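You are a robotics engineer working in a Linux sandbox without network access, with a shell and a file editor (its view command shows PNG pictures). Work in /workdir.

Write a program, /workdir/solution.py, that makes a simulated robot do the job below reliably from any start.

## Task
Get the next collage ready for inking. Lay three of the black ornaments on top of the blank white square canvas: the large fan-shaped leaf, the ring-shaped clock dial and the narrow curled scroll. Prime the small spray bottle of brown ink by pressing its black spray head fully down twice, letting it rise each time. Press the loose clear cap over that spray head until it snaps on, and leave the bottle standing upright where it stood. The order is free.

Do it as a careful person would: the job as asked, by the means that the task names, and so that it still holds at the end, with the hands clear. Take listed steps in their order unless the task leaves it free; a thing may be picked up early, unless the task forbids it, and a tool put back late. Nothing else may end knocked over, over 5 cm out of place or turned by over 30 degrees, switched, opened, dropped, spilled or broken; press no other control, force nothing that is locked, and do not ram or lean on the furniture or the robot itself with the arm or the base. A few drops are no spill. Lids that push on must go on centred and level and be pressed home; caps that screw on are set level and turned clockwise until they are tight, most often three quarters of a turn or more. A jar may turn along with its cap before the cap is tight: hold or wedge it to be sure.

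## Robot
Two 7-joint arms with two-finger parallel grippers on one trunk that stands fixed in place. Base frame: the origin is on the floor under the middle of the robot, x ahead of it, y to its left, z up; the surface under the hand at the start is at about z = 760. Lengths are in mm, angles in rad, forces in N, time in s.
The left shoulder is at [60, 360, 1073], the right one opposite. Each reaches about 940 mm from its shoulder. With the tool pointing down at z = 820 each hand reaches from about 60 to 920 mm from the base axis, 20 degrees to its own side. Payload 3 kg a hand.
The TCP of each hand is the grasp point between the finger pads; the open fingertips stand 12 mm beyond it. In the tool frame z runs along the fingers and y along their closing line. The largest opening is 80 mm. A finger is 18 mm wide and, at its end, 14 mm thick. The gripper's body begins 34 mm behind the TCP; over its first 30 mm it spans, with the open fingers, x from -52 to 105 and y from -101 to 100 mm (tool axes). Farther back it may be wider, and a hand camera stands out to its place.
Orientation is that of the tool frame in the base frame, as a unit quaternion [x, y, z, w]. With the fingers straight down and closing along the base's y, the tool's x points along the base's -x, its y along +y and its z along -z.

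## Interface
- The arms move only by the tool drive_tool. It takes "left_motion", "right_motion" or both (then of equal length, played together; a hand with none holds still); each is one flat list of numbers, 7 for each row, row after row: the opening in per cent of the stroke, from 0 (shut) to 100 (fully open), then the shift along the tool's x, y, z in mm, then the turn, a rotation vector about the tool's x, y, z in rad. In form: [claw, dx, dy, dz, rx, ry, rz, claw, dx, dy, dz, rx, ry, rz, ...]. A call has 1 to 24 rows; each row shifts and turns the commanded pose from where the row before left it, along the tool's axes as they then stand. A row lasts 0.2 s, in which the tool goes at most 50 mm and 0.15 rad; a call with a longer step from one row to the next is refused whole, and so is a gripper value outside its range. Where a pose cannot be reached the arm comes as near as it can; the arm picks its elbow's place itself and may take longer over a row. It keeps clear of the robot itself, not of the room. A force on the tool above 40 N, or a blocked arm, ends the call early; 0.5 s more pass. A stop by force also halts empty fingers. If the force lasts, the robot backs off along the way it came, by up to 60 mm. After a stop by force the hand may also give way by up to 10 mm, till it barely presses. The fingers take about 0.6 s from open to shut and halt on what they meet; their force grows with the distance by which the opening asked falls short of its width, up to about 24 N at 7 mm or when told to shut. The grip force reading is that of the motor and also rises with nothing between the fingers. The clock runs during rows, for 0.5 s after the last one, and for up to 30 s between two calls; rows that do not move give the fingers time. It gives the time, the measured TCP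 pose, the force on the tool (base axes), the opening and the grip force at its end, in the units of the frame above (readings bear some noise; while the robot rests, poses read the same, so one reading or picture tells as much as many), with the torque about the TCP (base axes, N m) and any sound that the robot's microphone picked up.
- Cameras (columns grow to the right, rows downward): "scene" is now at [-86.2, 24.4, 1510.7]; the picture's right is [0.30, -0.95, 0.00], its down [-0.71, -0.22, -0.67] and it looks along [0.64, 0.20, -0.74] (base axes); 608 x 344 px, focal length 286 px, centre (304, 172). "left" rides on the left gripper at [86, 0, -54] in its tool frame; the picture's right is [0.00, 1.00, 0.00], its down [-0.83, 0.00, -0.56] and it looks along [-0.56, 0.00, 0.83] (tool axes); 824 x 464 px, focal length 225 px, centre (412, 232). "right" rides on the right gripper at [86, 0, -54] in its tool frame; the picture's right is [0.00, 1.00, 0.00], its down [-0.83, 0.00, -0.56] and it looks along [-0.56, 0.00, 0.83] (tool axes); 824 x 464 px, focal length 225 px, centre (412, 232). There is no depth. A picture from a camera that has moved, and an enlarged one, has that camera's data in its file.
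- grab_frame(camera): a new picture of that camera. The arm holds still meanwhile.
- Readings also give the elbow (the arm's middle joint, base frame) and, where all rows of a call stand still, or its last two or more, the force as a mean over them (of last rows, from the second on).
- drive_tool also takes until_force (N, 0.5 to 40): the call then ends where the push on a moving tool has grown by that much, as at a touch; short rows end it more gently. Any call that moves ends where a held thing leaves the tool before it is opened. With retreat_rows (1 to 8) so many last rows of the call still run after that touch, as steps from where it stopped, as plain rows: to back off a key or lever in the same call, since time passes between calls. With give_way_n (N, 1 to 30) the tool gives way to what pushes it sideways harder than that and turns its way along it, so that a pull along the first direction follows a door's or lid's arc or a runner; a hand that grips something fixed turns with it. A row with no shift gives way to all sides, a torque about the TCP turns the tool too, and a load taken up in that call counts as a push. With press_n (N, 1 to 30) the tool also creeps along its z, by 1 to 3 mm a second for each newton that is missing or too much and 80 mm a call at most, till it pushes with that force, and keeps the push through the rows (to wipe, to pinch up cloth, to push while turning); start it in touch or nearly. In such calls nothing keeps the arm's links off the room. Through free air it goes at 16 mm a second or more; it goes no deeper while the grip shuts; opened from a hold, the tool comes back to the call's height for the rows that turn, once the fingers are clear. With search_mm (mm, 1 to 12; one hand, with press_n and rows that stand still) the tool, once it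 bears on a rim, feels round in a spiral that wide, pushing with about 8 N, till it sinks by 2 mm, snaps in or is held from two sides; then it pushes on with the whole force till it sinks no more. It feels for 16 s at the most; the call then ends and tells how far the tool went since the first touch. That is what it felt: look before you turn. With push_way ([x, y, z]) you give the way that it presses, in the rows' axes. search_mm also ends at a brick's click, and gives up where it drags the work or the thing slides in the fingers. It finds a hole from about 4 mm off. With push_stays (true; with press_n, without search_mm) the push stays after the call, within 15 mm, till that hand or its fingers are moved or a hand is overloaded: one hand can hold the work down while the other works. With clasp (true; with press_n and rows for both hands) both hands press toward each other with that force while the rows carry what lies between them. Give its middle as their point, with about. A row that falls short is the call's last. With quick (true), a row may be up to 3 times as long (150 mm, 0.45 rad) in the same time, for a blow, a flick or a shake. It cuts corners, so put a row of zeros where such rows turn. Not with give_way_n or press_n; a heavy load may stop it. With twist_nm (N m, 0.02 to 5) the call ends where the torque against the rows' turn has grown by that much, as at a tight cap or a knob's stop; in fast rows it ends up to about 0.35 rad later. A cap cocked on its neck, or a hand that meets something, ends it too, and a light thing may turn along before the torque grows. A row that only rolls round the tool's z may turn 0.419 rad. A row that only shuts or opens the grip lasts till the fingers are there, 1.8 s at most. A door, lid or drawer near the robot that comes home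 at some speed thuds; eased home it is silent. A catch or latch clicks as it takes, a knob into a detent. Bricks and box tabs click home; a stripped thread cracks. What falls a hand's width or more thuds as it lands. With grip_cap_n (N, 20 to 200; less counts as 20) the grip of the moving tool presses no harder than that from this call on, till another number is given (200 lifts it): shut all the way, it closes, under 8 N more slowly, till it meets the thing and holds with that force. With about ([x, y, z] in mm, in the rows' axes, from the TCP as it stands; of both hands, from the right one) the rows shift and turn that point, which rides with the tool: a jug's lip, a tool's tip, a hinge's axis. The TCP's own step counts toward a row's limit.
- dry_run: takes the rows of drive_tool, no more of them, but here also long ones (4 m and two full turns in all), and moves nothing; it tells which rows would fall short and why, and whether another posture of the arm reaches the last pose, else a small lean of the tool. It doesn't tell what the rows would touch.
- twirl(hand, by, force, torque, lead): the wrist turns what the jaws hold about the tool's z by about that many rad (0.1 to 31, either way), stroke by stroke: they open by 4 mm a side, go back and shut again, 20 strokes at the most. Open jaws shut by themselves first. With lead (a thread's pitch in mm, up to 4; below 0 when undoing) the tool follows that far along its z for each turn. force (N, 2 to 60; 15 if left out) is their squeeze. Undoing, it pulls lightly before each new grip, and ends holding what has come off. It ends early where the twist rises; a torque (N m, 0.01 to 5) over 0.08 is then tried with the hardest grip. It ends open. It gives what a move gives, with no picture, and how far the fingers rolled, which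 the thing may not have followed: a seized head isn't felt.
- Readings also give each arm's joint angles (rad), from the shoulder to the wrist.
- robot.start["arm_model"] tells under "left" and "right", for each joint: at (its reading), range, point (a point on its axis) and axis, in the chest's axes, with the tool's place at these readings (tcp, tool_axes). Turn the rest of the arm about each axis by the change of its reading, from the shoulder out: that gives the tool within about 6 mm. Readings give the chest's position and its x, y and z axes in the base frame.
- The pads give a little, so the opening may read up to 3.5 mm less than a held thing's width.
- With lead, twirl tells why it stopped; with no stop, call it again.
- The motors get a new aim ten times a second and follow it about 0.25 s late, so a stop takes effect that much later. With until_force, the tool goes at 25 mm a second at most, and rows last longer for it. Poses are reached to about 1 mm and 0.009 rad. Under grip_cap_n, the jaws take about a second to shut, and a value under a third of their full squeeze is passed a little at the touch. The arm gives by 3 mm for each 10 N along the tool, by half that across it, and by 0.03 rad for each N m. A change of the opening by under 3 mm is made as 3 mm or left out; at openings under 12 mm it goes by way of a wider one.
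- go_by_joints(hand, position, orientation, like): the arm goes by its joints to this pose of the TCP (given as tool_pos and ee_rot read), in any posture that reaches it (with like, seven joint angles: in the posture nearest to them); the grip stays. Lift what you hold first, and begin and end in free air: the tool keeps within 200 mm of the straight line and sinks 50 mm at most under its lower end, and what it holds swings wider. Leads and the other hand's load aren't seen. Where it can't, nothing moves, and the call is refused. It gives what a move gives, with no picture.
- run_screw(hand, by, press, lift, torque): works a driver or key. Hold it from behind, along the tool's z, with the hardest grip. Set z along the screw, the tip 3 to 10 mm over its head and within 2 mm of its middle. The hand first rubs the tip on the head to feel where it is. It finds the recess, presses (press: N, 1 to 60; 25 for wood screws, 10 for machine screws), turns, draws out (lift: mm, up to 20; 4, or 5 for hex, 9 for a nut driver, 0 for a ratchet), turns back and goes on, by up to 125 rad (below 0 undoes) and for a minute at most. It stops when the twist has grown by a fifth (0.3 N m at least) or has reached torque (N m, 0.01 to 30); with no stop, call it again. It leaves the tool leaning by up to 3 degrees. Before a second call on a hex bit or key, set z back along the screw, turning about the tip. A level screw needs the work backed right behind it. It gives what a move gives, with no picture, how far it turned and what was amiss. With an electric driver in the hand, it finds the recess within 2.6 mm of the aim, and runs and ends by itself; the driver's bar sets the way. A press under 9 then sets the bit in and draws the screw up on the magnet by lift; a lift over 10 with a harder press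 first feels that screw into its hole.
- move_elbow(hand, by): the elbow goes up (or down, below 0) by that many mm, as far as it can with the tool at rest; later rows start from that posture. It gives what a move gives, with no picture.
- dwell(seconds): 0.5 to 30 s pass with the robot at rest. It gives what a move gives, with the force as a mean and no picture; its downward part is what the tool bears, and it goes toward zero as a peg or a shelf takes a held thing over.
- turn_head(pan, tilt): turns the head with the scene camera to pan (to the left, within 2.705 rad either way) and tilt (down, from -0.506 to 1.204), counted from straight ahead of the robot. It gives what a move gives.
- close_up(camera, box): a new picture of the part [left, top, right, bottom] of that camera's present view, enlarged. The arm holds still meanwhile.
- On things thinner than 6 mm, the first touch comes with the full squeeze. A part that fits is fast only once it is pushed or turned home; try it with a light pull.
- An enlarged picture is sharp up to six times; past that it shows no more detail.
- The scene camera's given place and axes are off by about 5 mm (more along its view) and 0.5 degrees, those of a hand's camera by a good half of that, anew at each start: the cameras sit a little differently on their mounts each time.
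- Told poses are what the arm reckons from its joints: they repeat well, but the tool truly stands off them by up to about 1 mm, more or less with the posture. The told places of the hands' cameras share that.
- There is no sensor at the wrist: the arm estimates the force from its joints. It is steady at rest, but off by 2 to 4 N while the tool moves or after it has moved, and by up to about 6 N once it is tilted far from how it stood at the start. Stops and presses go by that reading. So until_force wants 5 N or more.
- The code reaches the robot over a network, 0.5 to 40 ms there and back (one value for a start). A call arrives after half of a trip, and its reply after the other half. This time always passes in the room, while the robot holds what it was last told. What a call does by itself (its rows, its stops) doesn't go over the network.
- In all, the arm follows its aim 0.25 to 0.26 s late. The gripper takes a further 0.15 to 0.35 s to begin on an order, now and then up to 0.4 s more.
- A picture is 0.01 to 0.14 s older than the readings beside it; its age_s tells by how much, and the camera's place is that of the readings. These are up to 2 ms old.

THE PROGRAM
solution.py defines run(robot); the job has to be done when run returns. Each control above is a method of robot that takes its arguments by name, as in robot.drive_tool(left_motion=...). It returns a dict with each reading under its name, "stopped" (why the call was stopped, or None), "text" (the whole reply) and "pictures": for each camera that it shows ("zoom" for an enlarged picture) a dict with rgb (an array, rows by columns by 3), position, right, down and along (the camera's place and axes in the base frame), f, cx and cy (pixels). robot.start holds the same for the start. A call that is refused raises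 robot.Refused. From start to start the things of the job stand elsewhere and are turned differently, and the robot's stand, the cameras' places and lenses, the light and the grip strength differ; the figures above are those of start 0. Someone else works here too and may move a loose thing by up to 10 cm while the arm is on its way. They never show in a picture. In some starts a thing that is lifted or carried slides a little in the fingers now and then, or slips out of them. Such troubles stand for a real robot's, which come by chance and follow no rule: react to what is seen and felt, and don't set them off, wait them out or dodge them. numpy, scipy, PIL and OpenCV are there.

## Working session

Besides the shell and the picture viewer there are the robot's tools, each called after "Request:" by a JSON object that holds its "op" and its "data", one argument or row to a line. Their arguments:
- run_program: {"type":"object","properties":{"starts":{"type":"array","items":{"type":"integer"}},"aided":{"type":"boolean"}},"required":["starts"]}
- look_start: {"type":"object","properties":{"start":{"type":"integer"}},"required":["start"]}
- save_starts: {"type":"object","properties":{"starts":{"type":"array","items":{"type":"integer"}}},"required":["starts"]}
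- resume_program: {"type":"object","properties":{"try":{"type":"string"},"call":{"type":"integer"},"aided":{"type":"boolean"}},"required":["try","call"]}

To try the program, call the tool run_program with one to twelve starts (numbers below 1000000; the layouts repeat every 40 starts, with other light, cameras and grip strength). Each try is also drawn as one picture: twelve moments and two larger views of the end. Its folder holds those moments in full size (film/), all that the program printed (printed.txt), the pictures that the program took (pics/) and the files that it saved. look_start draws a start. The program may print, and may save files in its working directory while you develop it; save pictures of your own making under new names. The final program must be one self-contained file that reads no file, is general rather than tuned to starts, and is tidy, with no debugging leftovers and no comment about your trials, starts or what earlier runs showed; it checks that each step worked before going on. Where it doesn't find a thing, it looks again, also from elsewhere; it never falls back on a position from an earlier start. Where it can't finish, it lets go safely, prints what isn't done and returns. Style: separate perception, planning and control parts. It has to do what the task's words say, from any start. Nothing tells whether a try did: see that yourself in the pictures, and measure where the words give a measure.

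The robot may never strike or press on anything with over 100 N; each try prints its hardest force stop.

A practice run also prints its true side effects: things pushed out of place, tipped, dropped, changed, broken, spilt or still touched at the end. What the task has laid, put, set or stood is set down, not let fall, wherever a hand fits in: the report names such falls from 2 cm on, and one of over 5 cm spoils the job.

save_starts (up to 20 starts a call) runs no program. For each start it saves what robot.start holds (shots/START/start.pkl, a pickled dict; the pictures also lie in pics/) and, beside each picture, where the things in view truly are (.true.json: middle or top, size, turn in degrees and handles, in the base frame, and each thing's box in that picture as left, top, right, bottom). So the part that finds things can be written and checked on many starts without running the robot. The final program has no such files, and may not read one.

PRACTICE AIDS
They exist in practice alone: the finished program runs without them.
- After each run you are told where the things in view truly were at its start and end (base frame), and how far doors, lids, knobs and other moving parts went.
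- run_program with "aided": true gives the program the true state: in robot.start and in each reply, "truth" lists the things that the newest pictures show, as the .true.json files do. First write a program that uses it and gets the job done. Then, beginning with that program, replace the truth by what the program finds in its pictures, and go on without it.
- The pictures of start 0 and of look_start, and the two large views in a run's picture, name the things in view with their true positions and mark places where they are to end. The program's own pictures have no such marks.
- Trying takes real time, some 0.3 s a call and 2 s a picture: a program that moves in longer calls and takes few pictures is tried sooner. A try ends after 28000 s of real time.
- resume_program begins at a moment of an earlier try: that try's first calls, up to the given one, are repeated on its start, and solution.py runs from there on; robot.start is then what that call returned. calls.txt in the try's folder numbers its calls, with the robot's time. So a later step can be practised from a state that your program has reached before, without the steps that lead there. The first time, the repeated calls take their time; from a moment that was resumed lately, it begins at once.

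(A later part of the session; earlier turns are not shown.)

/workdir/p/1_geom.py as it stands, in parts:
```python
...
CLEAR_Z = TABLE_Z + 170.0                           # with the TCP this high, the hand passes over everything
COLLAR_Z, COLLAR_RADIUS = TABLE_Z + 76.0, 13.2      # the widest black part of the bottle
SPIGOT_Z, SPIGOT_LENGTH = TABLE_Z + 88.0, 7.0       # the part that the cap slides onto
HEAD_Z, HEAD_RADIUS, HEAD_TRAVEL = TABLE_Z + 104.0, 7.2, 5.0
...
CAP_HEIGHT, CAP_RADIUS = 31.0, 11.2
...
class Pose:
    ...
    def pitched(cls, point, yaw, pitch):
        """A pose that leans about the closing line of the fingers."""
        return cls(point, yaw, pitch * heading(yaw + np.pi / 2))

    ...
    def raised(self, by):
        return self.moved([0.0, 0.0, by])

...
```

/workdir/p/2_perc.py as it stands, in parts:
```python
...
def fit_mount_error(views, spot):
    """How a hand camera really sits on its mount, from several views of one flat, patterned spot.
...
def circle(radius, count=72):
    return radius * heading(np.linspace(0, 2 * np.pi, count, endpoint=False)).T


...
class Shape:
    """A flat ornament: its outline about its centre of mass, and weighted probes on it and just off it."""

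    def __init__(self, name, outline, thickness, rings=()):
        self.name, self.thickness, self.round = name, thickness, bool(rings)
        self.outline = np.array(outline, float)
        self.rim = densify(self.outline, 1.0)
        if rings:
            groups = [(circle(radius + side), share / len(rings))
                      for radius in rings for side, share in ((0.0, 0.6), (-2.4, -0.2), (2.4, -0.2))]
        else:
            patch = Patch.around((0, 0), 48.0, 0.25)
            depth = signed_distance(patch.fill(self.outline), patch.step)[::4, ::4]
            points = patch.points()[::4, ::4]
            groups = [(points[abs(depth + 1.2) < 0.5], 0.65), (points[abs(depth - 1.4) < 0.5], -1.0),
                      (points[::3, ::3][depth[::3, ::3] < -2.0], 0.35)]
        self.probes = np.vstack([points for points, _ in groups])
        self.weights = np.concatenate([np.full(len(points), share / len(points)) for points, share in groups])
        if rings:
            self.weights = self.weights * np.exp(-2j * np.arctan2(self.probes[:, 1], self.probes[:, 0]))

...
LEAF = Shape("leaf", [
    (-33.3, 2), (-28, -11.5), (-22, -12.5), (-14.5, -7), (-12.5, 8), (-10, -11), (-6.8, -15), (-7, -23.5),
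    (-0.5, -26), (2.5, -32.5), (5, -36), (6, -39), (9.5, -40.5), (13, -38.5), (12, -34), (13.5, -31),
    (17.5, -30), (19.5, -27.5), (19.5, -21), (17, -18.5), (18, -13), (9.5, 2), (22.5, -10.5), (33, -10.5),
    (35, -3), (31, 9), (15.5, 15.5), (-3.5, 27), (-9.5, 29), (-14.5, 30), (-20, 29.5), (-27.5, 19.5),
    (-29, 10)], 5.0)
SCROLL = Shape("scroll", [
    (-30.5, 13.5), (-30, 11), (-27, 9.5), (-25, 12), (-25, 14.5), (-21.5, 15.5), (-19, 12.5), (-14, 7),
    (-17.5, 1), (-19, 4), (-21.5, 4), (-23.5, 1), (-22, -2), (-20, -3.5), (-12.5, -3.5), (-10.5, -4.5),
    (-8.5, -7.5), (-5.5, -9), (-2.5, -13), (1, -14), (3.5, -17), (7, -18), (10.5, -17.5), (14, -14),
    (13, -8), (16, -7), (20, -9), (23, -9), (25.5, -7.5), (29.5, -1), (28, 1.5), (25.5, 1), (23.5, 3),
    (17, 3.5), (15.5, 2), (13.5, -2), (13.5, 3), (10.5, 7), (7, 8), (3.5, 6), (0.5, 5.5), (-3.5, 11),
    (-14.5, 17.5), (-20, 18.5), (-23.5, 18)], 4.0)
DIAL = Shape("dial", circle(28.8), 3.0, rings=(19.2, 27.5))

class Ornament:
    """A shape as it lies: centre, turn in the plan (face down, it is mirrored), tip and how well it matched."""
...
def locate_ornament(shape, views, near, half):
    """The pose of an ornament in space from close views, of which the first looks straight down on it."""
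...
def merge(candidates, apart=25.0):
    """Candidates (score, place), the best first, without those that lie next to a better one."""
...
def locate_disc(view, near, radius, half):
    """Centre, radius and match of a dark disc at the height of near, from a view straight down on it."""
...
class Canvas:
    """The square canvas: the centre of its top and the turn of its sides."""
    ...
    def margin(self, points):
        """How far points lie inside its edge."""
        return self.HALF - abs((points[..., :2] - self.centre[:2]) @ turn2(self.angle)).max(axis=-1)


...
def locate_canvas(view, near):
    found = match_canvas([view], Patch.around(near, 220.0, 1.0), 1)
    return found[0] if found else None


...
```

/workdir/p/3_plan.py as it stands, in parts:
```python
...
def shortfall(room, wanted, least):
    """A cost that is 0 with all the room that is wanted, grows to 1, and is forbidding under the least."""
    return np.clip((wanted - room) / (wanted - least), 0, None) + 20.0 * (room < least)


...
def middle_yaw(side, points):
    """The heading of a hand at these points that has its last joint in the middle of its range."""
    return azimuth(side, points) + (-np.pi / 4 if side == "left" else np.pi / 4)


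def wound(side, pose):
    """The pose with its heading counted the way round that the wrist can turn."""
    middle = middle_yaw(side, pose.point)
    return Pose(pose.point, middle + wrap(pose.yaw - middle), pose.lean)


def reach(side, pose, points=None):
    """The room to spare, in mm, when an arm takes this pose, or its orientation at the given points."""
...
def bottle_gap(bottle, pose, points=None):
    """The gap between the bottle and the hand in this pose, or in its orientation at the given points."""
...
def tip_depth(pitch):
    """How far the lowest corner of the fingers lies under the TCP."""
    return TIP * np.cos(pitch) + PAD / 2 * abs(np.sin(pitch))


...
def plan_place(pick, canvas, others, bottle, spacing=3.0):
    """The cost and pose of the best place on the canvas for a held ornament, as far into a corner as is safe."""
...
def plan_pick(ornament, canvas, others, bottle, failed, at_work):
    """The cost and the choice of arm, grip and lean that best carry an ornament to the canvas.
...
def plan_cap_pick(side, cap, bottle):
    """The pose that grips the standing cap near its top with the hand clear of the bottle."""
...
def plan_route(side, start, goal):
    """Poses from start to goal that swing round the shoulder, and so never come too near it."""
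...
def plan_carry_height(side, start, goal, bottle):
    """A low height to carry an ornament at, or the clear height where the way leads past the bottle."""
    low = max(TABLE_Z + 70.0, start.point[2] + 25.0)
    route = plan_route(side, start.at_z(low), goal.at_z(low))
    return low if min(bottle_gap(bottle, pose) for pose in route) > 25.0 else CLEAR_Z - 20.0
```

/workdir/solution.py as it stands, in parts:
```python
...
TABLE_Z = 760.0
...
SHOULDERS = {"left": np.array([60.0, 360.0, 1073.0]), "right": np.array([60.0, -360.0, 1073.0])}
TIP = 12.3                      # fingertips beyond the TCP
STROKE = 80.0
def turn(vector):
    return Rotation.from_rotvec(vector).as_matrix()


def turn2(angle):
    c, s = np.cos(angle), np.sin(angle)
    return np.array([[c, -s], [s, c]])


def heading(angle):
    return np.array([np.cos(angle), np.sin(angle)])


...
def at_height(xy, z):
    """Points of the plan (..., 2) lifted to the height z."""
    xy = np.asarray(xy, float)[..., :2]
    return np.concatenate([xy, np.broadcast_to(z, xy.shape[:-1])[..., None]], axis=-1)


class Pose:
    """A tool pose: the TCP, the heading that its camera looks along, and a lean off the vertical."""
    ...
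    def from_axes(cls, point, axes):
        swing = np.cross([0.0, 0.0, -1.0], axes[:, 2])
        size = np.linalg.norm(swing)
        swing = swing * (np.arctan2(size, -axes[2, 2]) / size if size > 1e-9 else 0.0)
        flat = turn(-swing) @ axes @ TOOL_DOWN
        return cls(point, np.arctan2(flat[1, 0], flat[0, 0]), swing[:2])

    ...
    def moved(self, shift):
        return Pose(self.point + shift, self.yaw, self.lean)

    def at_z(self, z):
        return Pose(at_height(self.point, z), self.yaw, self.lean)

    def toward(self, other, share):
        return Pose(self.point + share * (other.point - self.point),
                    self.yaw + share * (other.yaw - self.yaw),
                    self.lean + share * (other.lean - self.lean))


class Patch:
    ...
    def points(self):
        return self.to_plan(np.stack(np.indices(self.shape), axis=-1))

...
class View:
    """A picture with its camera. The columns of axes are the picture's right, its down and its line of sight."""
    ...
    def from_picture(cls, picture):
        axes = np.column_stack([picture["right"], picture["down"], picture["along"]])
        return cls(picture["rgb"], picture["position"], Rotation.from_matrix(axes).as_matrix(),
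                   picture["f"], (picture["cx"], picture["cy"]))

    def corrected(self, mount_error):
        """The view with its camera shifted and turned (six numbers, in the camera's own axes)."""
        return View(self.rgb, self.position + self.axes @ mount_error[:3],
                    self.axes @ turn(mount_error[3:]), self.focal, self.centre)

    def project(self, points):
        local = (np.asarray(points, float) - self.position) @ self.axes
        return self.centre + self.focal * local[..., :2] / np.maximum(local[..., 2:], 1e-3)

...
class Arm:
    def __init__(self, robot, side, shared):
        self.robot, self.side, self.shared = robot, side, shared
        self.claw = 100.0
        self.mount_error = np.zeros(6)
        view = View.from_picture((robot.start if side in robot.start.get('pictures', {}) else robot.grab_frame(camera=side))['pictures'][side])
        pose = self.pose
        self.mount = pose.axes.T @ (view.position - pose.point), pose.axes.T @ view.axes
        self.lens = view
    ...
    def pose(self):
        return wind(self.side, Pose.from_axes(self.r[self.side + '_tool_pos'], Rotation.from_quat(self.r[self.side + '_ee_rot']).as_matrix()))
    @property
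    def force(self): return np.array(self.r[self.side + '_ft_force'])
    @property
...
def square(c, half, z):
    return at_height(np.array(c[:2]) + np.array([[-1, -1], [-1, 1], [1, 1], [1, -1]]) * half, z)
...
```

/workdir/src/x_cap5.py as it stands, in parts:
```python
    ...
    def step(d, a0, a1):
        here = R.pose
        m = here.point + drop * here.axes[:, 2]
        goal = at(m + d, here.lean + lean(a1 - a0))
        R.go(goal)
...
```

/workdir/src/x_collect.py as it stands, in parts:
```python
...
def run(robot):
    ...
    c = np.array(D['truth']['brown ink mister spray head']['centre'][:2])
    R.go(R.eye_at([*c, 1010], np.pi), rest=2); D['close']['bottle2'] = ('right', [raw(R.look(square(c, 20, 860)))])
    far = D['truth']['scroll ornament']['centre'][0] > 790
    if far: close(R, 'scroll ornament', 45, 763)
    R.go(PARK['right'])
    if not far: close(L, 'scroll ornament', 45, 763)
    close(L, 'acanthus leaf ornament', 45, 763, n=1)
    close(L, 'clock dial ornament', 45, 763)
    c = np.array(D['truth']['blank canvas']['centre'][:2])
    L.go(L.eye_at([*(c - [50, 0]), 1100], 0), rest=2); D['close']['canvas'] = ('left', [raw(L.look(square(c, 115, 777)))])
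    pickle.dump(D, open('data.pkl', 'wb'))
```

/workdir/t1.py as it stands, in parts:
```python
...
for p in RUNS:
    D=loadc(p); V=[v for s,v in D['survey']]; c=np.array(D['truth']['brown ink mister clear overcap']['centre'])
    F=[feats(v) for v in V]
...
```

```bash
cd /workdir && cat > p/4_ctl.py <<'EOF'


# ======================================================================
# Control
# ======================================================================

class Trouble(Exception):
    """A step did not work out."""


class Arm:
    """One arm with its gripper and camera."""

    def __init__(self, robot, side):
        self.robot, self.side, self.readings = robot, side, robot.start
        self.opening, self.sounds = STROKE, []
        self.lens = View.from_picture(robot.start["pictures"][side])
        pose = self.pose
        self.eye, self.eye_axes = pose.axes.T @ (self.lens.position - pose.point), pose.axes.T @ self.lens.axes
        self.mount_error = np.zeros(6)

    def read(self, name):
        return np.array(self.readings[f"{self.side}_{name}"], float)

    @property
    def pose(self):
        return wound(self.side, Pose.from_axes(self.read("tool_pos"), Rotation.from_quat(self.read("ee_rot")).as_matrix()))

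    @property
    def push(self):
        return self.read("ft_force")[2]

    @property
    def width(self):
        return float(self.read("width"))

    def drive(self, steps, **options):
        """Plays steps (shift and turn in the tool's axes). Returns why they were cut short, or None."""
        for first in range(0, len(steps), 24):
            rows = [float(v) for step in steps[first:first + 24] for v in (100 * self.opening / STROKE, *step)]
            self.readings = self.robot.drive_tool(**{f"{self.side}_motion": rows}, **options)
            self.sounds += [line for line in self.readings["text"].splitlines() if line.startswith("heard")]
            note(self)  #DEV
            if self.readings["stopped"]:
                return self.readings["stopped"]
        return None

    def steps_through(self, goals, pace):
        steps, here = [], self.pose
        for goal in goals:
            goal = wound(self.side, goal)
            angle = abs(goal.yaw - here.yaw) + np.linalg.norm(goal.lean - here.lean)
            count = int(max(np.linalg.norm(goal.point - here.point) / pace, angle / 0.14)) + 1
            poses = [here.toward(goal, share) for share in np.linspace(0, 1, count + 1)]
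            steps += [[*a.axes.T @ (b.point - a.point), *Rotation.from_matrix(a.axes.T @ b.axes).as_rotvec()]
                      for a, b in zip(poses, poses[1:])]
            here = goal
        return steps

    def go(self, *goals, pace=45.0, rest=0):
        """Moves in straight lines, pace mm to a row, and rests for some rows."""
        stopped = self.drive(self.steps_through(goals, pace) + [np.zeros(6)] * rest)
        if stopped:
            raise Trouble(f"the {self.side} arm was stopped: {stopped}")

    def travel(self, goal, height=CLEAR_Z):
        """Rises to the height, crosses the table and comes down to the goal."""
        start = self.pose
        start = start.at_z(max(start.point[2], height))
        self.go(start, *plan_route(self.side, start, goal.at_z(max(goal.point[2], height))), goal, rest=2)

    def settle(self, goal, within=0.5):
        for _ in range(4):
            if np.linalg.norm(self.pose.point - goal.point) < within:
                return
            self.go(goal, pace=15.0, rest=1)
        if np.linalg.norm(self.pose.point - goal.point) > 3.0:
            raise Trouble(f"the {self.side} arm does not get to its goal")

    def feel(self, goal, force=6.0, pace=2.0):
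        """Moves gently toward the goal. Tells whether it touched something on the way."""
        stopped = self.drive(self.steps_through([goal], pace), until_force=force)
        if stopped and "force" not in stopped:
            raise Trouble(f"the {self.side} arm was stopped: {stopped}")
        return bool(stopped)

    def press(self, done, unloaded, limit=32.0):
        """Presses straight down in small steps until done(), or until it pushes with the limit."""
        start = self.pose
        while not done() and self.push - unloaded < limit and start.point[2] - self.pose.point[2] < 15.0:
            self.go(self.pose.moved([*0.7 * (start.point - self.pose.point)[:2], -1.3]))

    def ease_off(self, unloaded):
        for _ in range(4):
            if self.push - unloaded < 3.0:
                return
            self.go(self.pose.raised((self.push - unloaded) / 2.6), pace=4.0)

    def jaws(self, opening):
        self.opening = min(opening, STROKE)
        self.drive([np.zeros(6)] * 2)

    def withdraw(self):
        self.go(self.pose.raised(12.0), pace=6.0)
        self.go(self.pose.at_z(max(self.pose.point[2], CLEAR_Z)))

    def park(self):
        sign = np.sign(SHOULDERS[self.side][1])
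        self.travel(Pose([200.0, sign * 680.0, 1100.0], sign))

    def with_eye_at(self, eye, yaw, pitch=0.0):
        pose = Pose.pitched(eye, yaw, pitch)
        return pose.moved(-pose.axes @ self.eye)

    def viewing_pose(self, point, height, back=0.0, aside=(0.0,)):
        """A pose from which the camera looks down on a point, and that it can step aside from."""
        def cost(pose):
            steps = at_height(np.outer(aside, heading(pose.yaw + np.pi / 2)), 0.0)
            return (shortfall(reach(self.side, pose, pose.point + steps).min(), 50.0, 5.0)
                    + 0.1 * abs(wound(self.side, pose).yaw - self.pose.yaw))

        return min((self.with_eye_at(at_height(point[:2] - back * heading(yaw), height), yaw) for yaw in YAWS), key=cost)

    def look(self, points):
        """An enlarged view of the part of the camera's picture that holds these points."""
        pose, size = self.pose, np.array(self.lens.rgb.shape[1::-1], float)
        camera = View(None, pose.point + pose.axes @ self.eye, pose.axes @ self.eye_axes, self.lens.focal, self.lens.centre)
        pixels = np.clip(camera.project(points), 0, size)
        half = size / 2 * max(np.max(np.ptp(pixels, axis=0) / size), 1 / 6)
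        middle = np.clip((pixels.min(axis=0) + pixels.max(axis=0)) / 2, half, size - half)
        reply = self.robot.close_up(camera=self.side, box=[int(round(v)) for v in (*(middle - half), *(middle + half))])
        return keep(reply, View.from_picture(reply["pictures"]["zoom"]).corrected(self.mount_error))  #DEV
        return View.from_picture(reply["pictures"]["zoom"]).corrected(self.mount_error)

    def calibrate(self):
        """Finds how the camera sits on the hand by viewing the work surface from several sides."""
        sign = np.sign(SHOULDERS[self.side][1])
        for x, y in ((620.0, 60.0), (680.0, 150.0), (560.0, -10.0)):
            spot, views = np.array([x, sign * y, TABLE_Z + 1.0]), []
            for yaw, height, back in ((0.9, 260, 0), (-0.5, 220, 120), (-1.9, 320, 20), (-3.2, 240, 40)):
                eye = at_height(spot[:2] - back * heading(sign * yaw), TABLE_Z + height)
                self.travel(self.with_eye_at(eye, sign * yaw))
                views.append(self.look(square(spot, 75.0)))
            error = fit_mount_error(views, spot)
            if error is not None:
                self.mount_error = error
                return


Target = namedtuple("Target", "name search inspect least")


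def in_each(search):
    return lambda views: merge([candidate for view in views for candidate in search(view)])


class Scout:
    """Shares the table between the arms and finds things with their cameras."""

    def __init__(self, robot):
        self.arms = {side: Arm(robot, side) for side in SHOULDERS}
        self.at_work, self.overview = "right", []
        self.targets = {
            "canvas": Target("canvas", search_canvas, self.inspect_canvas, 0.45),
            "bottle": Target("bottle", in_each(search_bottle), self.inspect_bottle, 0.6),
            "cap": Target("cap", in_each(search_cap), self.inspect_cap, 1.1),
            **{shape.name: Target(shape.name, in_each(partial(search_ornament, shape)),
                                  partial(self.inspect_ornament, shape), 0.25) for shape in SHAPES}}

    def use(self, side):
        if side != self.at_work:
            self.arms[self.at_work].park()
            self.at_work = side
        return self.arms[side]

    def arm_for(self, *points):
        """The arm that reaches all these points with the most ease."""
        def cost(side):
            room = min(reach(side, Pose(point, middle_yaw(side, point))) for point in points)
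            return max(60.0 - room, 0.0) + 10.0 * (side != self.at_work)

        return self.use(min(SHOULDERS, key=cost))

    def survey(self):
        """Calibrates both cameras and takes wide views of the table."""
        for side, y in (("left", 240.0), ("right", -220.0)):
            arm = self.use(side)
            arm.calibrate()
            for x in (640.0, 450.0, 260.0):
                arm.travel(arm.with_eye_at([x, y, TABLE_Z + 420.0], 0.0))
                corners = [[x + ahead, y + left] for ahead in (-75, 150) for left in (-270, 270)]
                self.overview.append(arm.look(at_height(corners, TABLE_Z)))

    def look_around(self, place):
        """A view from right above that takes in the surroundings of a place."""
        place = at_height(place, TABLE_Z)
        arm = self.arm_for(at_height(place, TABLE_Z + 200.0))
        arm.travel(arm.viewing_pose(place, TABLE_Z + 340.0, back=75.0))
        return arm.look(square(place, 150.0))

    def likely_places(self, target, last, around):
        def best_in(views, count):
            found = target.search(views)[:count]
            log('search', target.name, [(round(s, 2), p[:2].round()) for s, p in found])  #DEV
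            return [place for score, place in found if score > target.least]

        if last is not None:
            yield last
            yield from best_in([self.look_around(last)], 3)
        yield from best_in(self.overview, 3)
        stations = [np.array([x, y]) for x in (300.0, 450.0, 600.0, 750.0) for y in np.arange(-450.0, 451.0, 180.0)]
        start = next(place[:2] for place in (last, around, np.array([500.0, 0.0])) if place is not None)
        for station in sorted(stations, key=lambda station: np.linalg.norm(station - start)):
            yield from best_in([self.look_around(station)], 2)

    def find(self, name, last=None, around=None):
        """Looks for a thing where it last was, then near there, then all over the table."""
        target, tried = self.targets[name], []
        for place in self.likely_places(target, last, around):
            if sum(np.linalg.norm(place[:2] - other[:2]) < 15.0 for other in tried) < 2:
                tried.append(place)
                found = target.inspect(place)
                if found is not None:
                    return found
        raise Trouble(f"the {name} was not found")

    def inspect_canvas(self, place):
        arm = self.arm_for(at_height(place, TABLE_Z + 200.0))
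        arm.travel(arm.viewing_pose(place, TABLE_Z + 300.0, back=80.0))
        canvas = locate_canvas(arm.look(square(at_height(place, Canvas.TOP), 125.0)), place)
        log('canvas', canvas and (canvas.centre, np.degrees(canvas.angle), canvas.match), true('blank canvas'))  #DEV
        return canvas if canvas is not None and canvas.match > 0.55 else None

    def inspect_disc(self, place, radius):
        """The centre of a dark disc, seen from exactly above it."""
        arm = self.arm_for(place)
        for _ in range(3):
            arm.travel(arm.viewing_pose(place, max(place[2] + 190.0, CLEAR_Z + 55.0)))
            centre, size, match = locate_disc(arm.look(square(place, 26.0)), place, radius, 12.0)
            log('disc', centre, size, match, true('brown ink mister' if radius > 12 else 'brown ink mister clear overcap'))  #DEV
            if match < 0.35:
                return None
            if np.linalg.norm(centre - place) < 2.5:
                return centre if match > 0.55 and abs(size - radius) < 1.0 else None
            place = centre
        return None

    def inspect_cap(self, place):
        return self.inspect_disc(place, CAP_RADIUS)

    def inspect_bottle(self, place):
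        centre = self.inspect_disc(place, COLLAR_RADIUS)
        if centre is None:
            return None
        arm = self.arms[self.at_work]
        arm.travel(arm.pose.moved(at_height(-80.0 * heading(arm.pose.yaw), 0.0)))
        return centre if self.still_there("bottle", centre, 4.0) else None

    def still_there(self, name, place, within):
        """Whether the camera, from where it is now, shows the bottle or the cap at this place."""
        corners = np.vstack([square(at_height(place, z), 30.0) for z in (TABLE_Z, place[2] + 20.0)])
        target = self.targets[name]
        found = target.search([self.arms[self.at_work].look(corners)])
        log('still', name, [(round(s, 2), (p - place)[:2].round(1)) for s, p in found[:3]])  #DEV
        return any(score > 0.7 * target.least and np.linalg.norm((spot - place)[:2]) < within for score, spot in found)

    def inspect_ornament(self, shape, place):
        arm = self.arm_for(place)
        pose = arm.viewing_pose(place, CLEAR_Z + 60.0, back=15.0, aside=(-80.0, 0.0, 80.0))
        arm.travel(pose)
        views = [arm.look(square(place, 58.0))]
        guess = locate_ornament(shape, views, place, 58.0)
        log('glance', shape.name, guess and (guess.centre, guess.match))  #DEV
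        if guess is None or guess.match < 0.7 * shape.least:
            return None
        for aside in (-80.0, 80.0):
            arm.travel(pose.moved(at_height(aside * heading(pose.yaw + np.pi / 2), 0.0)))
            views.append(arm.look(square(guess.centre, 50.0)))
        ornament = locate_ornament(shape, views, guess.centre, 50.0)
        log('ornament', shape.name, ornament and (ornament.centre, np.degrees(ornament.tip), ornament.match), true(shape.name))  #DEV
        return ornament if ornament is not None and ornament.match > shape.least else None


class Job:
    """The steps of the task, with what is known of the things."""

    ATTEMPTS = 5

    def __init__(self, robot):
        self.scout = Scout(robot)
        self.bottle = self.cap = self.canvas = None
        self.ornaments, self.failed_picks = {}, {shape.name: [] for shape in SHAPES}
        self.strokes, self.capped = 0, False

    @property
    def arm(self):
        return self.scout.arms[self.scout.at_work]

    def attempt(self, step, *arguments):
        """Repeats a step until it works. Returns the last trouble, or None."""
        for _ in range(self.ATTEMPTS):
            try:
                step(*arguments)
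                return None
            except Trouble as error:
                trouble = error
                log('TROUBLE', step.__name__, error)  #DEV
                self.arm.withdraw()
        return trouble

    # ---- the bottle

    def prime(self):
        self.bottle = self.scout.find("bottle", self.bottle)
        arm = self.arm
        contact = Pose(at_height(self.bottle, HEAD_Z + TIP), arm.pose.yaw)
        arm.jaws(0.0)
        arm.travel(contact.at_z(CLEAR_Z))
        if not self.scout.still_there("bottle", self.bottle, 4.0):
            raise Trouble("the bottle was moved")
        while self.strokes < 2:
            arm.settle(contact.raised(3.0))
            self.stroke(arm, contact.point[2])
        arm.withdraw()

    def stroke(self, arm, top):
        """Presses the spray head down until it gives no further, and lets it rise."""
        unloaded, start, trace = arm.push, arm.pose, []

        def bottomed():
            trace.append((top - arm.pose.point[2], arm.push - unloaded))
            log('  pump', np.array(trace[-1]), arm.pose.point, arm.sounds)  #DEV
            return (len(trace) > 3 and trace[-1][0] > HEAD_TRAVEL - 1.5
                    and trace[-1][0] - trace[-4][0] < 0.4 and trace[-1][1] - trace[-4][1] > 5.0)

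        arm.press(bottomed, unloaded, limit=33.0)
        travel, force = trace[-1]
        arm.ease_off(unloaded)
        arm.go(start.raised(4.0), pace=4.0, rest=3)
        if force < 5.0 or not HEAD_TRAVEL - 2.0 < travel < HEAD_TRAVEL + 3.0:
            raise Trouble("the spray head did not go down as it should")
        self.strokes += 1

    def put_cap_on(self):
        self.bottle = self.scout.find("bottle", self.bottle)
        self.cap = self.scout.find("cap", self.cap, around=self.bottle)
        arm = self.scout.arm_for(self.cap, self.bottle)
        upright, mouth = self.pick_cap(arm)
        try:
            for attempt in range(4):
                if self.slide_cap_on(arm, upright, mouth, (-1) ** attempt):
                    break
                arm.withdraw()
                self.bottle = self.scout.find("bottle", self.bottle)
            else:
                raise Trouble("the cap does not go onto the bottle")
        except Trouble:
            self.put_back(arm, upright)
            raise
        arm.jaws(2 * CAP_RADIUS + 24.0)
        arm.withdraw()

    def pick_cap(self, arm):
        """Grips the cap. Returns the pose that it was taken in, and the middle of its mouth in the tool's axes."""
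        grasp = plan_cap_pick(arm.side, self.cap, self.bottle)
        arm.jaws(2 * CAP_RADIUS + 26.0)
        arm.travel(grasp.raised(70.0))
        if not self.scout.still_there("cap", self.cap, 4.0):
            raise Trouble("the cap was moved")
        arm.settle(grasp.raised(24.0), within=1.0)
        if arm.feel(grasp, pace=5.0):
            raise Trouble("something is in the way at the cap")
        arm.settle(grasp)
        arm.jaws(0.0)
        upright = arm.pose
        if abs(arm.width - 2 * CAP_RADIUS) > 4.0:
            arm.jaws(STROKE)
            raise Trouble("the cap is not in the fingers")
        mouth = upright.axes.T @ (at_height(self.cap, TABLE_Z) - upright.point) * [1, 0, 1]
        log('cap in hand', mouth, arm.width)  #DEV
        return upright, mouth

    def slide_cap_on(self, arm, upright, mouth, sign):
        """Hooks the tilted cap's low edge over the spigot, levels the cap and presses it home."""
        def pose_at(offset, depth, tilt):
            axes = turn(at_height(-sign * tilt * heading(upright.yaw), 0.0)) @ upright.axes
            point = self.bottle[:2] + sign * offset * heading(upright.yaw + np.pi / 2)
            return Pose.from_axes(at_height(point, SPIGOT_Z - depth) - axes @ mouth, axes)

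        def depth():
            return SPIGOT_Z - (arm.pose.point + arm.pose.axes @ mouth)[2]

        arm.travel(pose_at(0.0, -55.0, 0.0))
        if not self.scout.still_there("bottle", self.bottle, 4.0):
            return False
        arm.settle(pose_at(0.0, -26.0, 0.0))
        if arm.feel(pose_at(0.0, -8.0, 0.0), force=5.0):
            raise Trouble("the cap does not pass over the spray head")
        arm.settle(pose_at(1.1, -5.0, 0.1), within=0.35)
        unloaded = arm.push
        if not arm.feel(pose_at(1.1, 4.0, 0.1), force=5.0, pace=1.0):
            log('no rim', depth())  #DEV
        rim = min(depth(), 0.5)
        log('rim', depth(), arm.pose.point - pose_at(1.1, depth(), 0.1).point, arm.push - unloaded)  #DEV
        arm.go(pose_at(1.1, rim + 2.0, 0.1), pose_at(-1.2, rim + 3.3, 0.1), pose_at(-1.2, rim + 7.0, 0.0),
               pose_at(-0.4, rim + 9.0, 0.0), pace=0.7)
        log('entered', depth() - rim, arm.pose.point - pose_at(0, depth(), 0).point, arm.push - unloaded, arm.sounds)  #DEV
        entered = depth() - rim > 2.5
        if entered:
            arm.press(lambda: any("snap" in sound for sound in arm.sounds), unloaded)
            self.capped = any("snap" in sound for sound in arm.sounds)
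            log('pressed', depth() - rim, arm.push - unloaded, arm.sounds)  #DEV
        arm.ease_off(unloaded)
        return entered

    def put_back(self, arm, pose):
        """Sets what the hand still holds down where it was taken."""
        if arm.width > 5.0:
            arm.withdraw()
            arm.travel(pose.raised(20.0))
            arm.feel(pose.raised(-2.0), force=5.0)
        arm.jaws(arm.width + 20.0)

    # ---- the ornaments

    def find_ornament(self, shape):
        last = self.ornaments.get(shape.name)
        self.ornaments[shape.name] = self.scout.find(shape.name, None if last is None else last.centre)

    def find_canvas(self):
        self.canvas = self.scout.find("canvas", None if self.canvas is None else self.canvas.centre)

    def others(self, shape):
        return [ornament for name, ornament in self.ornaments.items() if name != shape.name]

    def lay(self, shape):
        self.find_ornament(shape)
        ornament = self.ornaments[shape.name]
        cost, pick = plan_pick(ornament, self.canvas, self.others(shape), self.bottle,
                               self.failed_picks[shape.name], self.scout.at_work)
        log('pick', shape.name, cost, pick.side, pick.pose.point, pick.pose.yaw, pick.pitch, pick.width, reach(pick.side, pick.pose))  #DEV
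        arm = self.scout.use(pick.side)
        self.pick_ornament(arm, ornament, pick)
        self.place_ornament(arm, shape, pick)

    def pick_ornament(self, arm, ornament, pick):
        arm.jaws(pick.opening)
        arm.travel(pick.pose.raised(85.0))
        again = locate_ornament(ornament.shape, [arm.look(square(ornament.centre, 50.0))], ornament.centre, 50.0)
        log('again', again and (again.centre - ornament.centre, again.match))  #DEV
        arm.settle(pick.pose.raised(12.0), within=1.0)
        touched = arm.feel(pick.pose.raised(-6.0))
        log('touch', touched, arm.pose.point - pick.pose.point, arm.pose.point[2] - tip_depth(pick.pitch), arm.push)  #DEV
        arm.go(arm.pose.raised(0.8))
        log('backed', arm.pose.point[2] - tip_depth(pick.pitch), arm.push)  #DEV
        arm.jaws(0.0)
        log('gripped', arm.width, pick.width, arm.pose.point[2] - tip_depth(pick.pitch), arm.push)  #DEV
        arm.go(arm.pose.raised(25.0), pace=6.0)
        arm.look(square(arm.pose.point - [0, 0, 12], 50.0))  #DEV
        log('lifted', arm.width, true(ornament.shape.name))  #DEV
        if abs(arm.width - pick.width) > 6.0:
            self.failed_picks[ornament.shape.name].append(pick)
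            arm.jaws(pick.opening)
            raise Trouble(f"the {ornament.shape.name} is not in the fingers")

    def place_ornament(self, arm, shape, pick):
        cost, pose = plan_place(pick, self.canvas, self.others(shape), self.bottle)
        log('place', cost, pose.point, pose.yaw, reach(arm.side, pose), bottle_gap(self.bottle, pose))  #DEV
        arm.travel(pose.raised(40.0), plan_carry_height(arm.side, arm.pose, pose, self.bottle))
        again = locate_canvas(arm.look(square(self.canvas.centre, 125.0)), self.canvas.centre)
        log('canvas again', again and (again.centre - self.canvas.centre, again.match))  #DEV
        arm.settle(pose.raised(10.0), within=1.0)
        touched = arm.feel(pose.raised(-2.0), force=5.0)
        log('down', touched, arm.pose.point - pose.point, arm.push, arm.width)  #DEV
        arm.jaws(arm.width + 8.0)
        arm.withdraw()
        self.ornaments[shape.name].centre = at_height(pose.point[:2] + turn2(pose.yaw) @ pick.rim.mean(axis=0), Canvas.TOP + 2.0)
        self.find_ornament(shape)
        log('margin', self.canvas.margin(self.ornaments[shape.name].rim).min())  #DEV


def run(robot):
    job = Job(robot)
    job.scout.survey()
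    job.attempt(job.prime)
    job.attempt(job.put_cap_on)
    job.attempt(job.find_canvas)
    for shape in SHAPES:
        job.attempt(job.find_ornament, shape)
    for shape in SHAPES:
        job.attempt(job.lay, shape)
    finish()  #DEV
EOF
python - <<'EOF'
s=open('p/2_perc.py').read()
s=s.replace("def __init__(self, name, outline, thickness, rings=()):\n        self.name, self.thickness, self.round = name, thickness, bool(rings)","def __init__(self, name, outline, thickness, least, rings=()):\n        self.name, self.thickness, self.least, self.round = name, thickness, least, bool(rings)")
s=s.replace("(-29, 10)], 5.0)","(-29, 10)], thickness=5.0, least=0.55)").replace("(-23.5, 18)], 4.0)","(-23.5, 18)], thickness=4.0, least=0.55)").replace("circle(28.8), 3.0, rings=(19.2, 27.5))","circle(28.8), thickness=3.0, least=0.33, rings=(19.2, 27.5))\nSHAPES = (DIAL, LEAF, SCROLL)")
open('p/2_perc.py','w').write(s)
EOF
cat > p/9_dev.py <<'EOF'


import pickle, time
np.set_printoptions(precision=2, suppress=True, legacy='1.25')
LOG = open('log.txt', 'w'); STATE = {'t': 0.0, 'truth': {}, 'views': []}
def log(*a): print(f"{STATE['t']:.0f}", *[f'{x:.2f}' if isinstance(x, (float, np.floating)) else x for x in a], file=LOG, flush=True)
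def absorb(r):
    for t in r.get('truth') or []:
        old = STATE['truth'].get(t['name'])
        if old and 'centre' in t and np.linalg.norm(np.subtract(t['centre'], old['centre'])) > 4 and not t['name'].startswith(('paper violet', 'brown ink mister spray', 'brown ink mister pump')):
            log('   [truth]', t['name'], old['centre'], '->', t['centre'], t.get('tilt'))
        STATE['truth'][t['name']] = t
def note(arm):
    r = arm.readings; STATE['t'] = r['time_s']
    extra = [l[:150] for l in r['text'].split('\n') if 'reach' in l or l.startswith('heard')]
    if extra or (r['stopped'] and 'as much as was asked' not in r['stopped']): log('   !!', arm.side, r[arm.side + '_tool_pos'], r['stopped'], extra)
def keep(reply, view):
    absorb(reply); STATE['views'].append(dict(position=view.position, axes=view.axes, focal=view.focal, centre=view.centre, t=STATE['t']))
    pickle.dump(STATE['views'], open('views.pkl', 'wb'))
    return view
def true(name):
    for n, t in STATE['truth'].items():
        if n == name or (name in n and 'ornament' in n): return ('true', t['centre'], t.get('yaw'), t.get('tilt'))
    return ''
def finish(): log('end')
EOF
cat > build.sh <<'EOF'
#!/bin/bash
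# build.sh dev|final
cd /workdir
if [ "$1" = final ]; then cat p/[1-5]_*.py | grep -v '#DEV$' > solution.py; else cat p/[1-5]_*.py p/9_dev.py > solution.py; fi
python -m pyflakes solution.py 2>/dev/null; python -m py_compile solution.py
EOF
chmod +x build.sh; ./build.sh dev; cat > t3.py <<'EOF'
import os,time; os.chdir('/tmp')
exec(open('/workdir/solution.py').read())
C=Canvas([315,333],0.7); b=np.array([420,-70,836.])
O={s.name:Ornament(s,c,np.eye(2)) for s,c in ((DIAL,[748,163,763]),(LEAF,[680,128,763]),(SCROLL,[700,42,763]))}
for s in SHAPES:
    t=time.time(); others=[o for n,o in O.items() if n!=s.name]
    cost,p=plan_pick(O[s.name],C,others,b,[],'left'); c2,q=plan_place(p,C,others,b)
    print(s.name,cost,p.side,p.pose.point,p.pose.yaw,p.pitch,p.width,'|',c2,q.point,q.yaw,time.time()-t)
    O[s.name]=Ornament(s,at_height(q.point[:2]+turn2(q.yaw-p.pose.yaw)@(O[s.name].centre-p.pose.point)[:2],779),turn2(q.yaw-p.pose.yaw))
p=plan_cap_pick('right',np.array([390,-170,790.]),b); print(p.point,p.yaw,p.lean)
EOF
python t3.py
```

```text
dial 0.5850564364663309 left [748.01 163.   773.8 ] 4.71238898038469 0.0 57.580407844402 | 0.3236787768003355 [365.73 328.66 789.3 ] 4.71238898038469 0.47469639778137207
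leaf 1.4918442125883442 right [680.55 127.74 773.79] 1.1344640137963142 -0.12 67.44086806998234 | -0.02139187450998809 [308.72 284.57 790.29] 0.8726646259971648 0.8078851699829102
scroll 0.11275321176722292 right [699.3   40.09 773.3 ] 2.792526803190927 0.0 24.392997632215334 | -0.23913714882811668 [259.2  352.68 789.3 ] 3.839724354387525 0.6149532794952393
[ 390. -170.  785.] 1.2217304763960306 [-0.  0.]
```

Request:
{"op": "run_program", "data": {
  "starts": [4],
  "aided": true
}}

```text
start 4: the program ran to its end; ended at 5570 s after 2522 calls; force stops 1, the hardest at 2402 N; side effects: coral flower tipped; coral flower tipped; coral flower tipped; cream flower tipped; keyhole ornament tipped; mushroom tipped; picture: runs/016_start4/film.png
truly, at the start (base frame, mm): acanthus leaf ornament middle [682.0, 122.0, 764.0], turned -90.0 degrees; blank canvas middle [334.0, 102.0, 768.0], turned 2.0 degrees; clock dial ornament middle [662.0, 187.0, 763.0], turned 10.0 degrees; scroll ornament middle [700.0, 42.0, 763.0], turned -90.0 degrees; brown ink mister spray head middle [420.0, -70.0, 859.0], slid to -0.0 (shut 0.0, open 5.0); brown ink mister pump collar middle [420.0, -70.0, 806.0], turned -90.0 degrees; teal ink mister spray head middle [580.0, -380.0, 859.0], slid to -0.0 (shut 0.0, open 5.0); teal ink mister clear overcap middle [580.0, -380.0, 856.0], turned -90.0 degrees; teal ink mister pump collar middle [580.0, -380.0, 806.0], turned -90.0 degrees; brown ink mister middle [420.0, -70.0, 797.0], turned -90.0 degrees; paper violet middle [616.0, 328.0, 789.0], turned -90.0 degrees; keyhole ornament middle [650.0, -150.0, 763.0], turned -90.0 degrees; filigree diamond ornament middle [650.0, -210.0, 762.0], turned -90.0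 degrees; brown ink mister clear overcap middle [390.0, -170.0, 775.0], turned -90.0 degrees; paper violet middle [558.0, 342.0, 789.0], turned -90.0 degrees; paper violet middle [593.0, 371.0, 789.0], turned -90.0 degrees
truly, at the end (base frame, mm): acanthus leaf ornament middle [1010.0, -303.0, 767.0], turned -115.0 degrees; blank canvas middle [334.0, 102.0, 768.0], turned 2.0 degrees; clock dial ornament middle [435.0, -363.0, 806.0], turned 127.0 degrees; scroll ornament middle [910.0, -601.0, 762.0], turned -80.0 degrees; brown ink mister pump collar middle [347.0, -200.0, 774.0], turned 135.0 degrees; silicone craft mat middle [641.0, -374.0, 796.0], turned -23.0 degrees; paint-stained paper sheet middle [544.0, -380.0, 803.0], its own corners [[398.0, -485.0, 816.0], [597.0, -552.0, 815.0], [684.0, -277.0, 801.0], [492.0, -207.0, 789.0]], 100% lying open; keyhole ornament middle [893.0, -325.0, 777.0], turned 52.0 degrees; filigree diamond ornament middle [665.0, -211.0, 761.0], turned -114.0 degrees; gold wax tin lid middle [899.0, -282.0, 793.0], turned -120.0 degrees; gold wax tin middle [899.0, -280.0, 787.0], turned -120.0 degrees; craft heat tool cord middle [874.0, -650.0, 764.0]; teal ink mister middle [740.0, -750.0, 777.0], turned 135.0 degrees; painted collage canvas middle [908.0, -182.0, 774.0], turned -98.0 degrees; small bead bowl middle [1040.0, -361.0, 775.0], turned -90.0 degrees; paper hydrangea middle [990.0, -206.0, 763.0], turned -104.0 degrees
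truly, parts that move: brown ink mister spray head slides from 0 (shut) to 5 (open) mm: -0 at the start, -0 to 5 on the way, -0 at the end; teal ink mister spray head slides from 0 (shut) to 5 (open) mm: -0 at the start, -0 to -0 on the way, -0 at the end; water mister spray head slides from 0 (shut) to 5 (open) mm: -0 at the start, -0 to -0 on the way, -0 at the end; top left findings cabinet drawer slides from 0 (shut) to 125 (open) mm: -0 at the start, -0 to -0 on the way, -0 at the end; top middle findings cabinet drawer slides from 0 (shut) to 125 (open) mm: 0 at the start, 0 to 0 on the way, 0 at the end; heat tool switch slides from 0 (shut) to 8 (open) mm: 0 at the start, 0 to 0 on the way, 0 at the end; top right findings cabinet drawer slides from 0 (shut) to 125 (open) mm: 0 at the start, 0 to 0 on the way, 0 at the end; middle middle findings cabinet drawer slides from 0 (shut) to 125 (open) mm: 0 at the start, 0 to 0 on the way, 0 at the end
```

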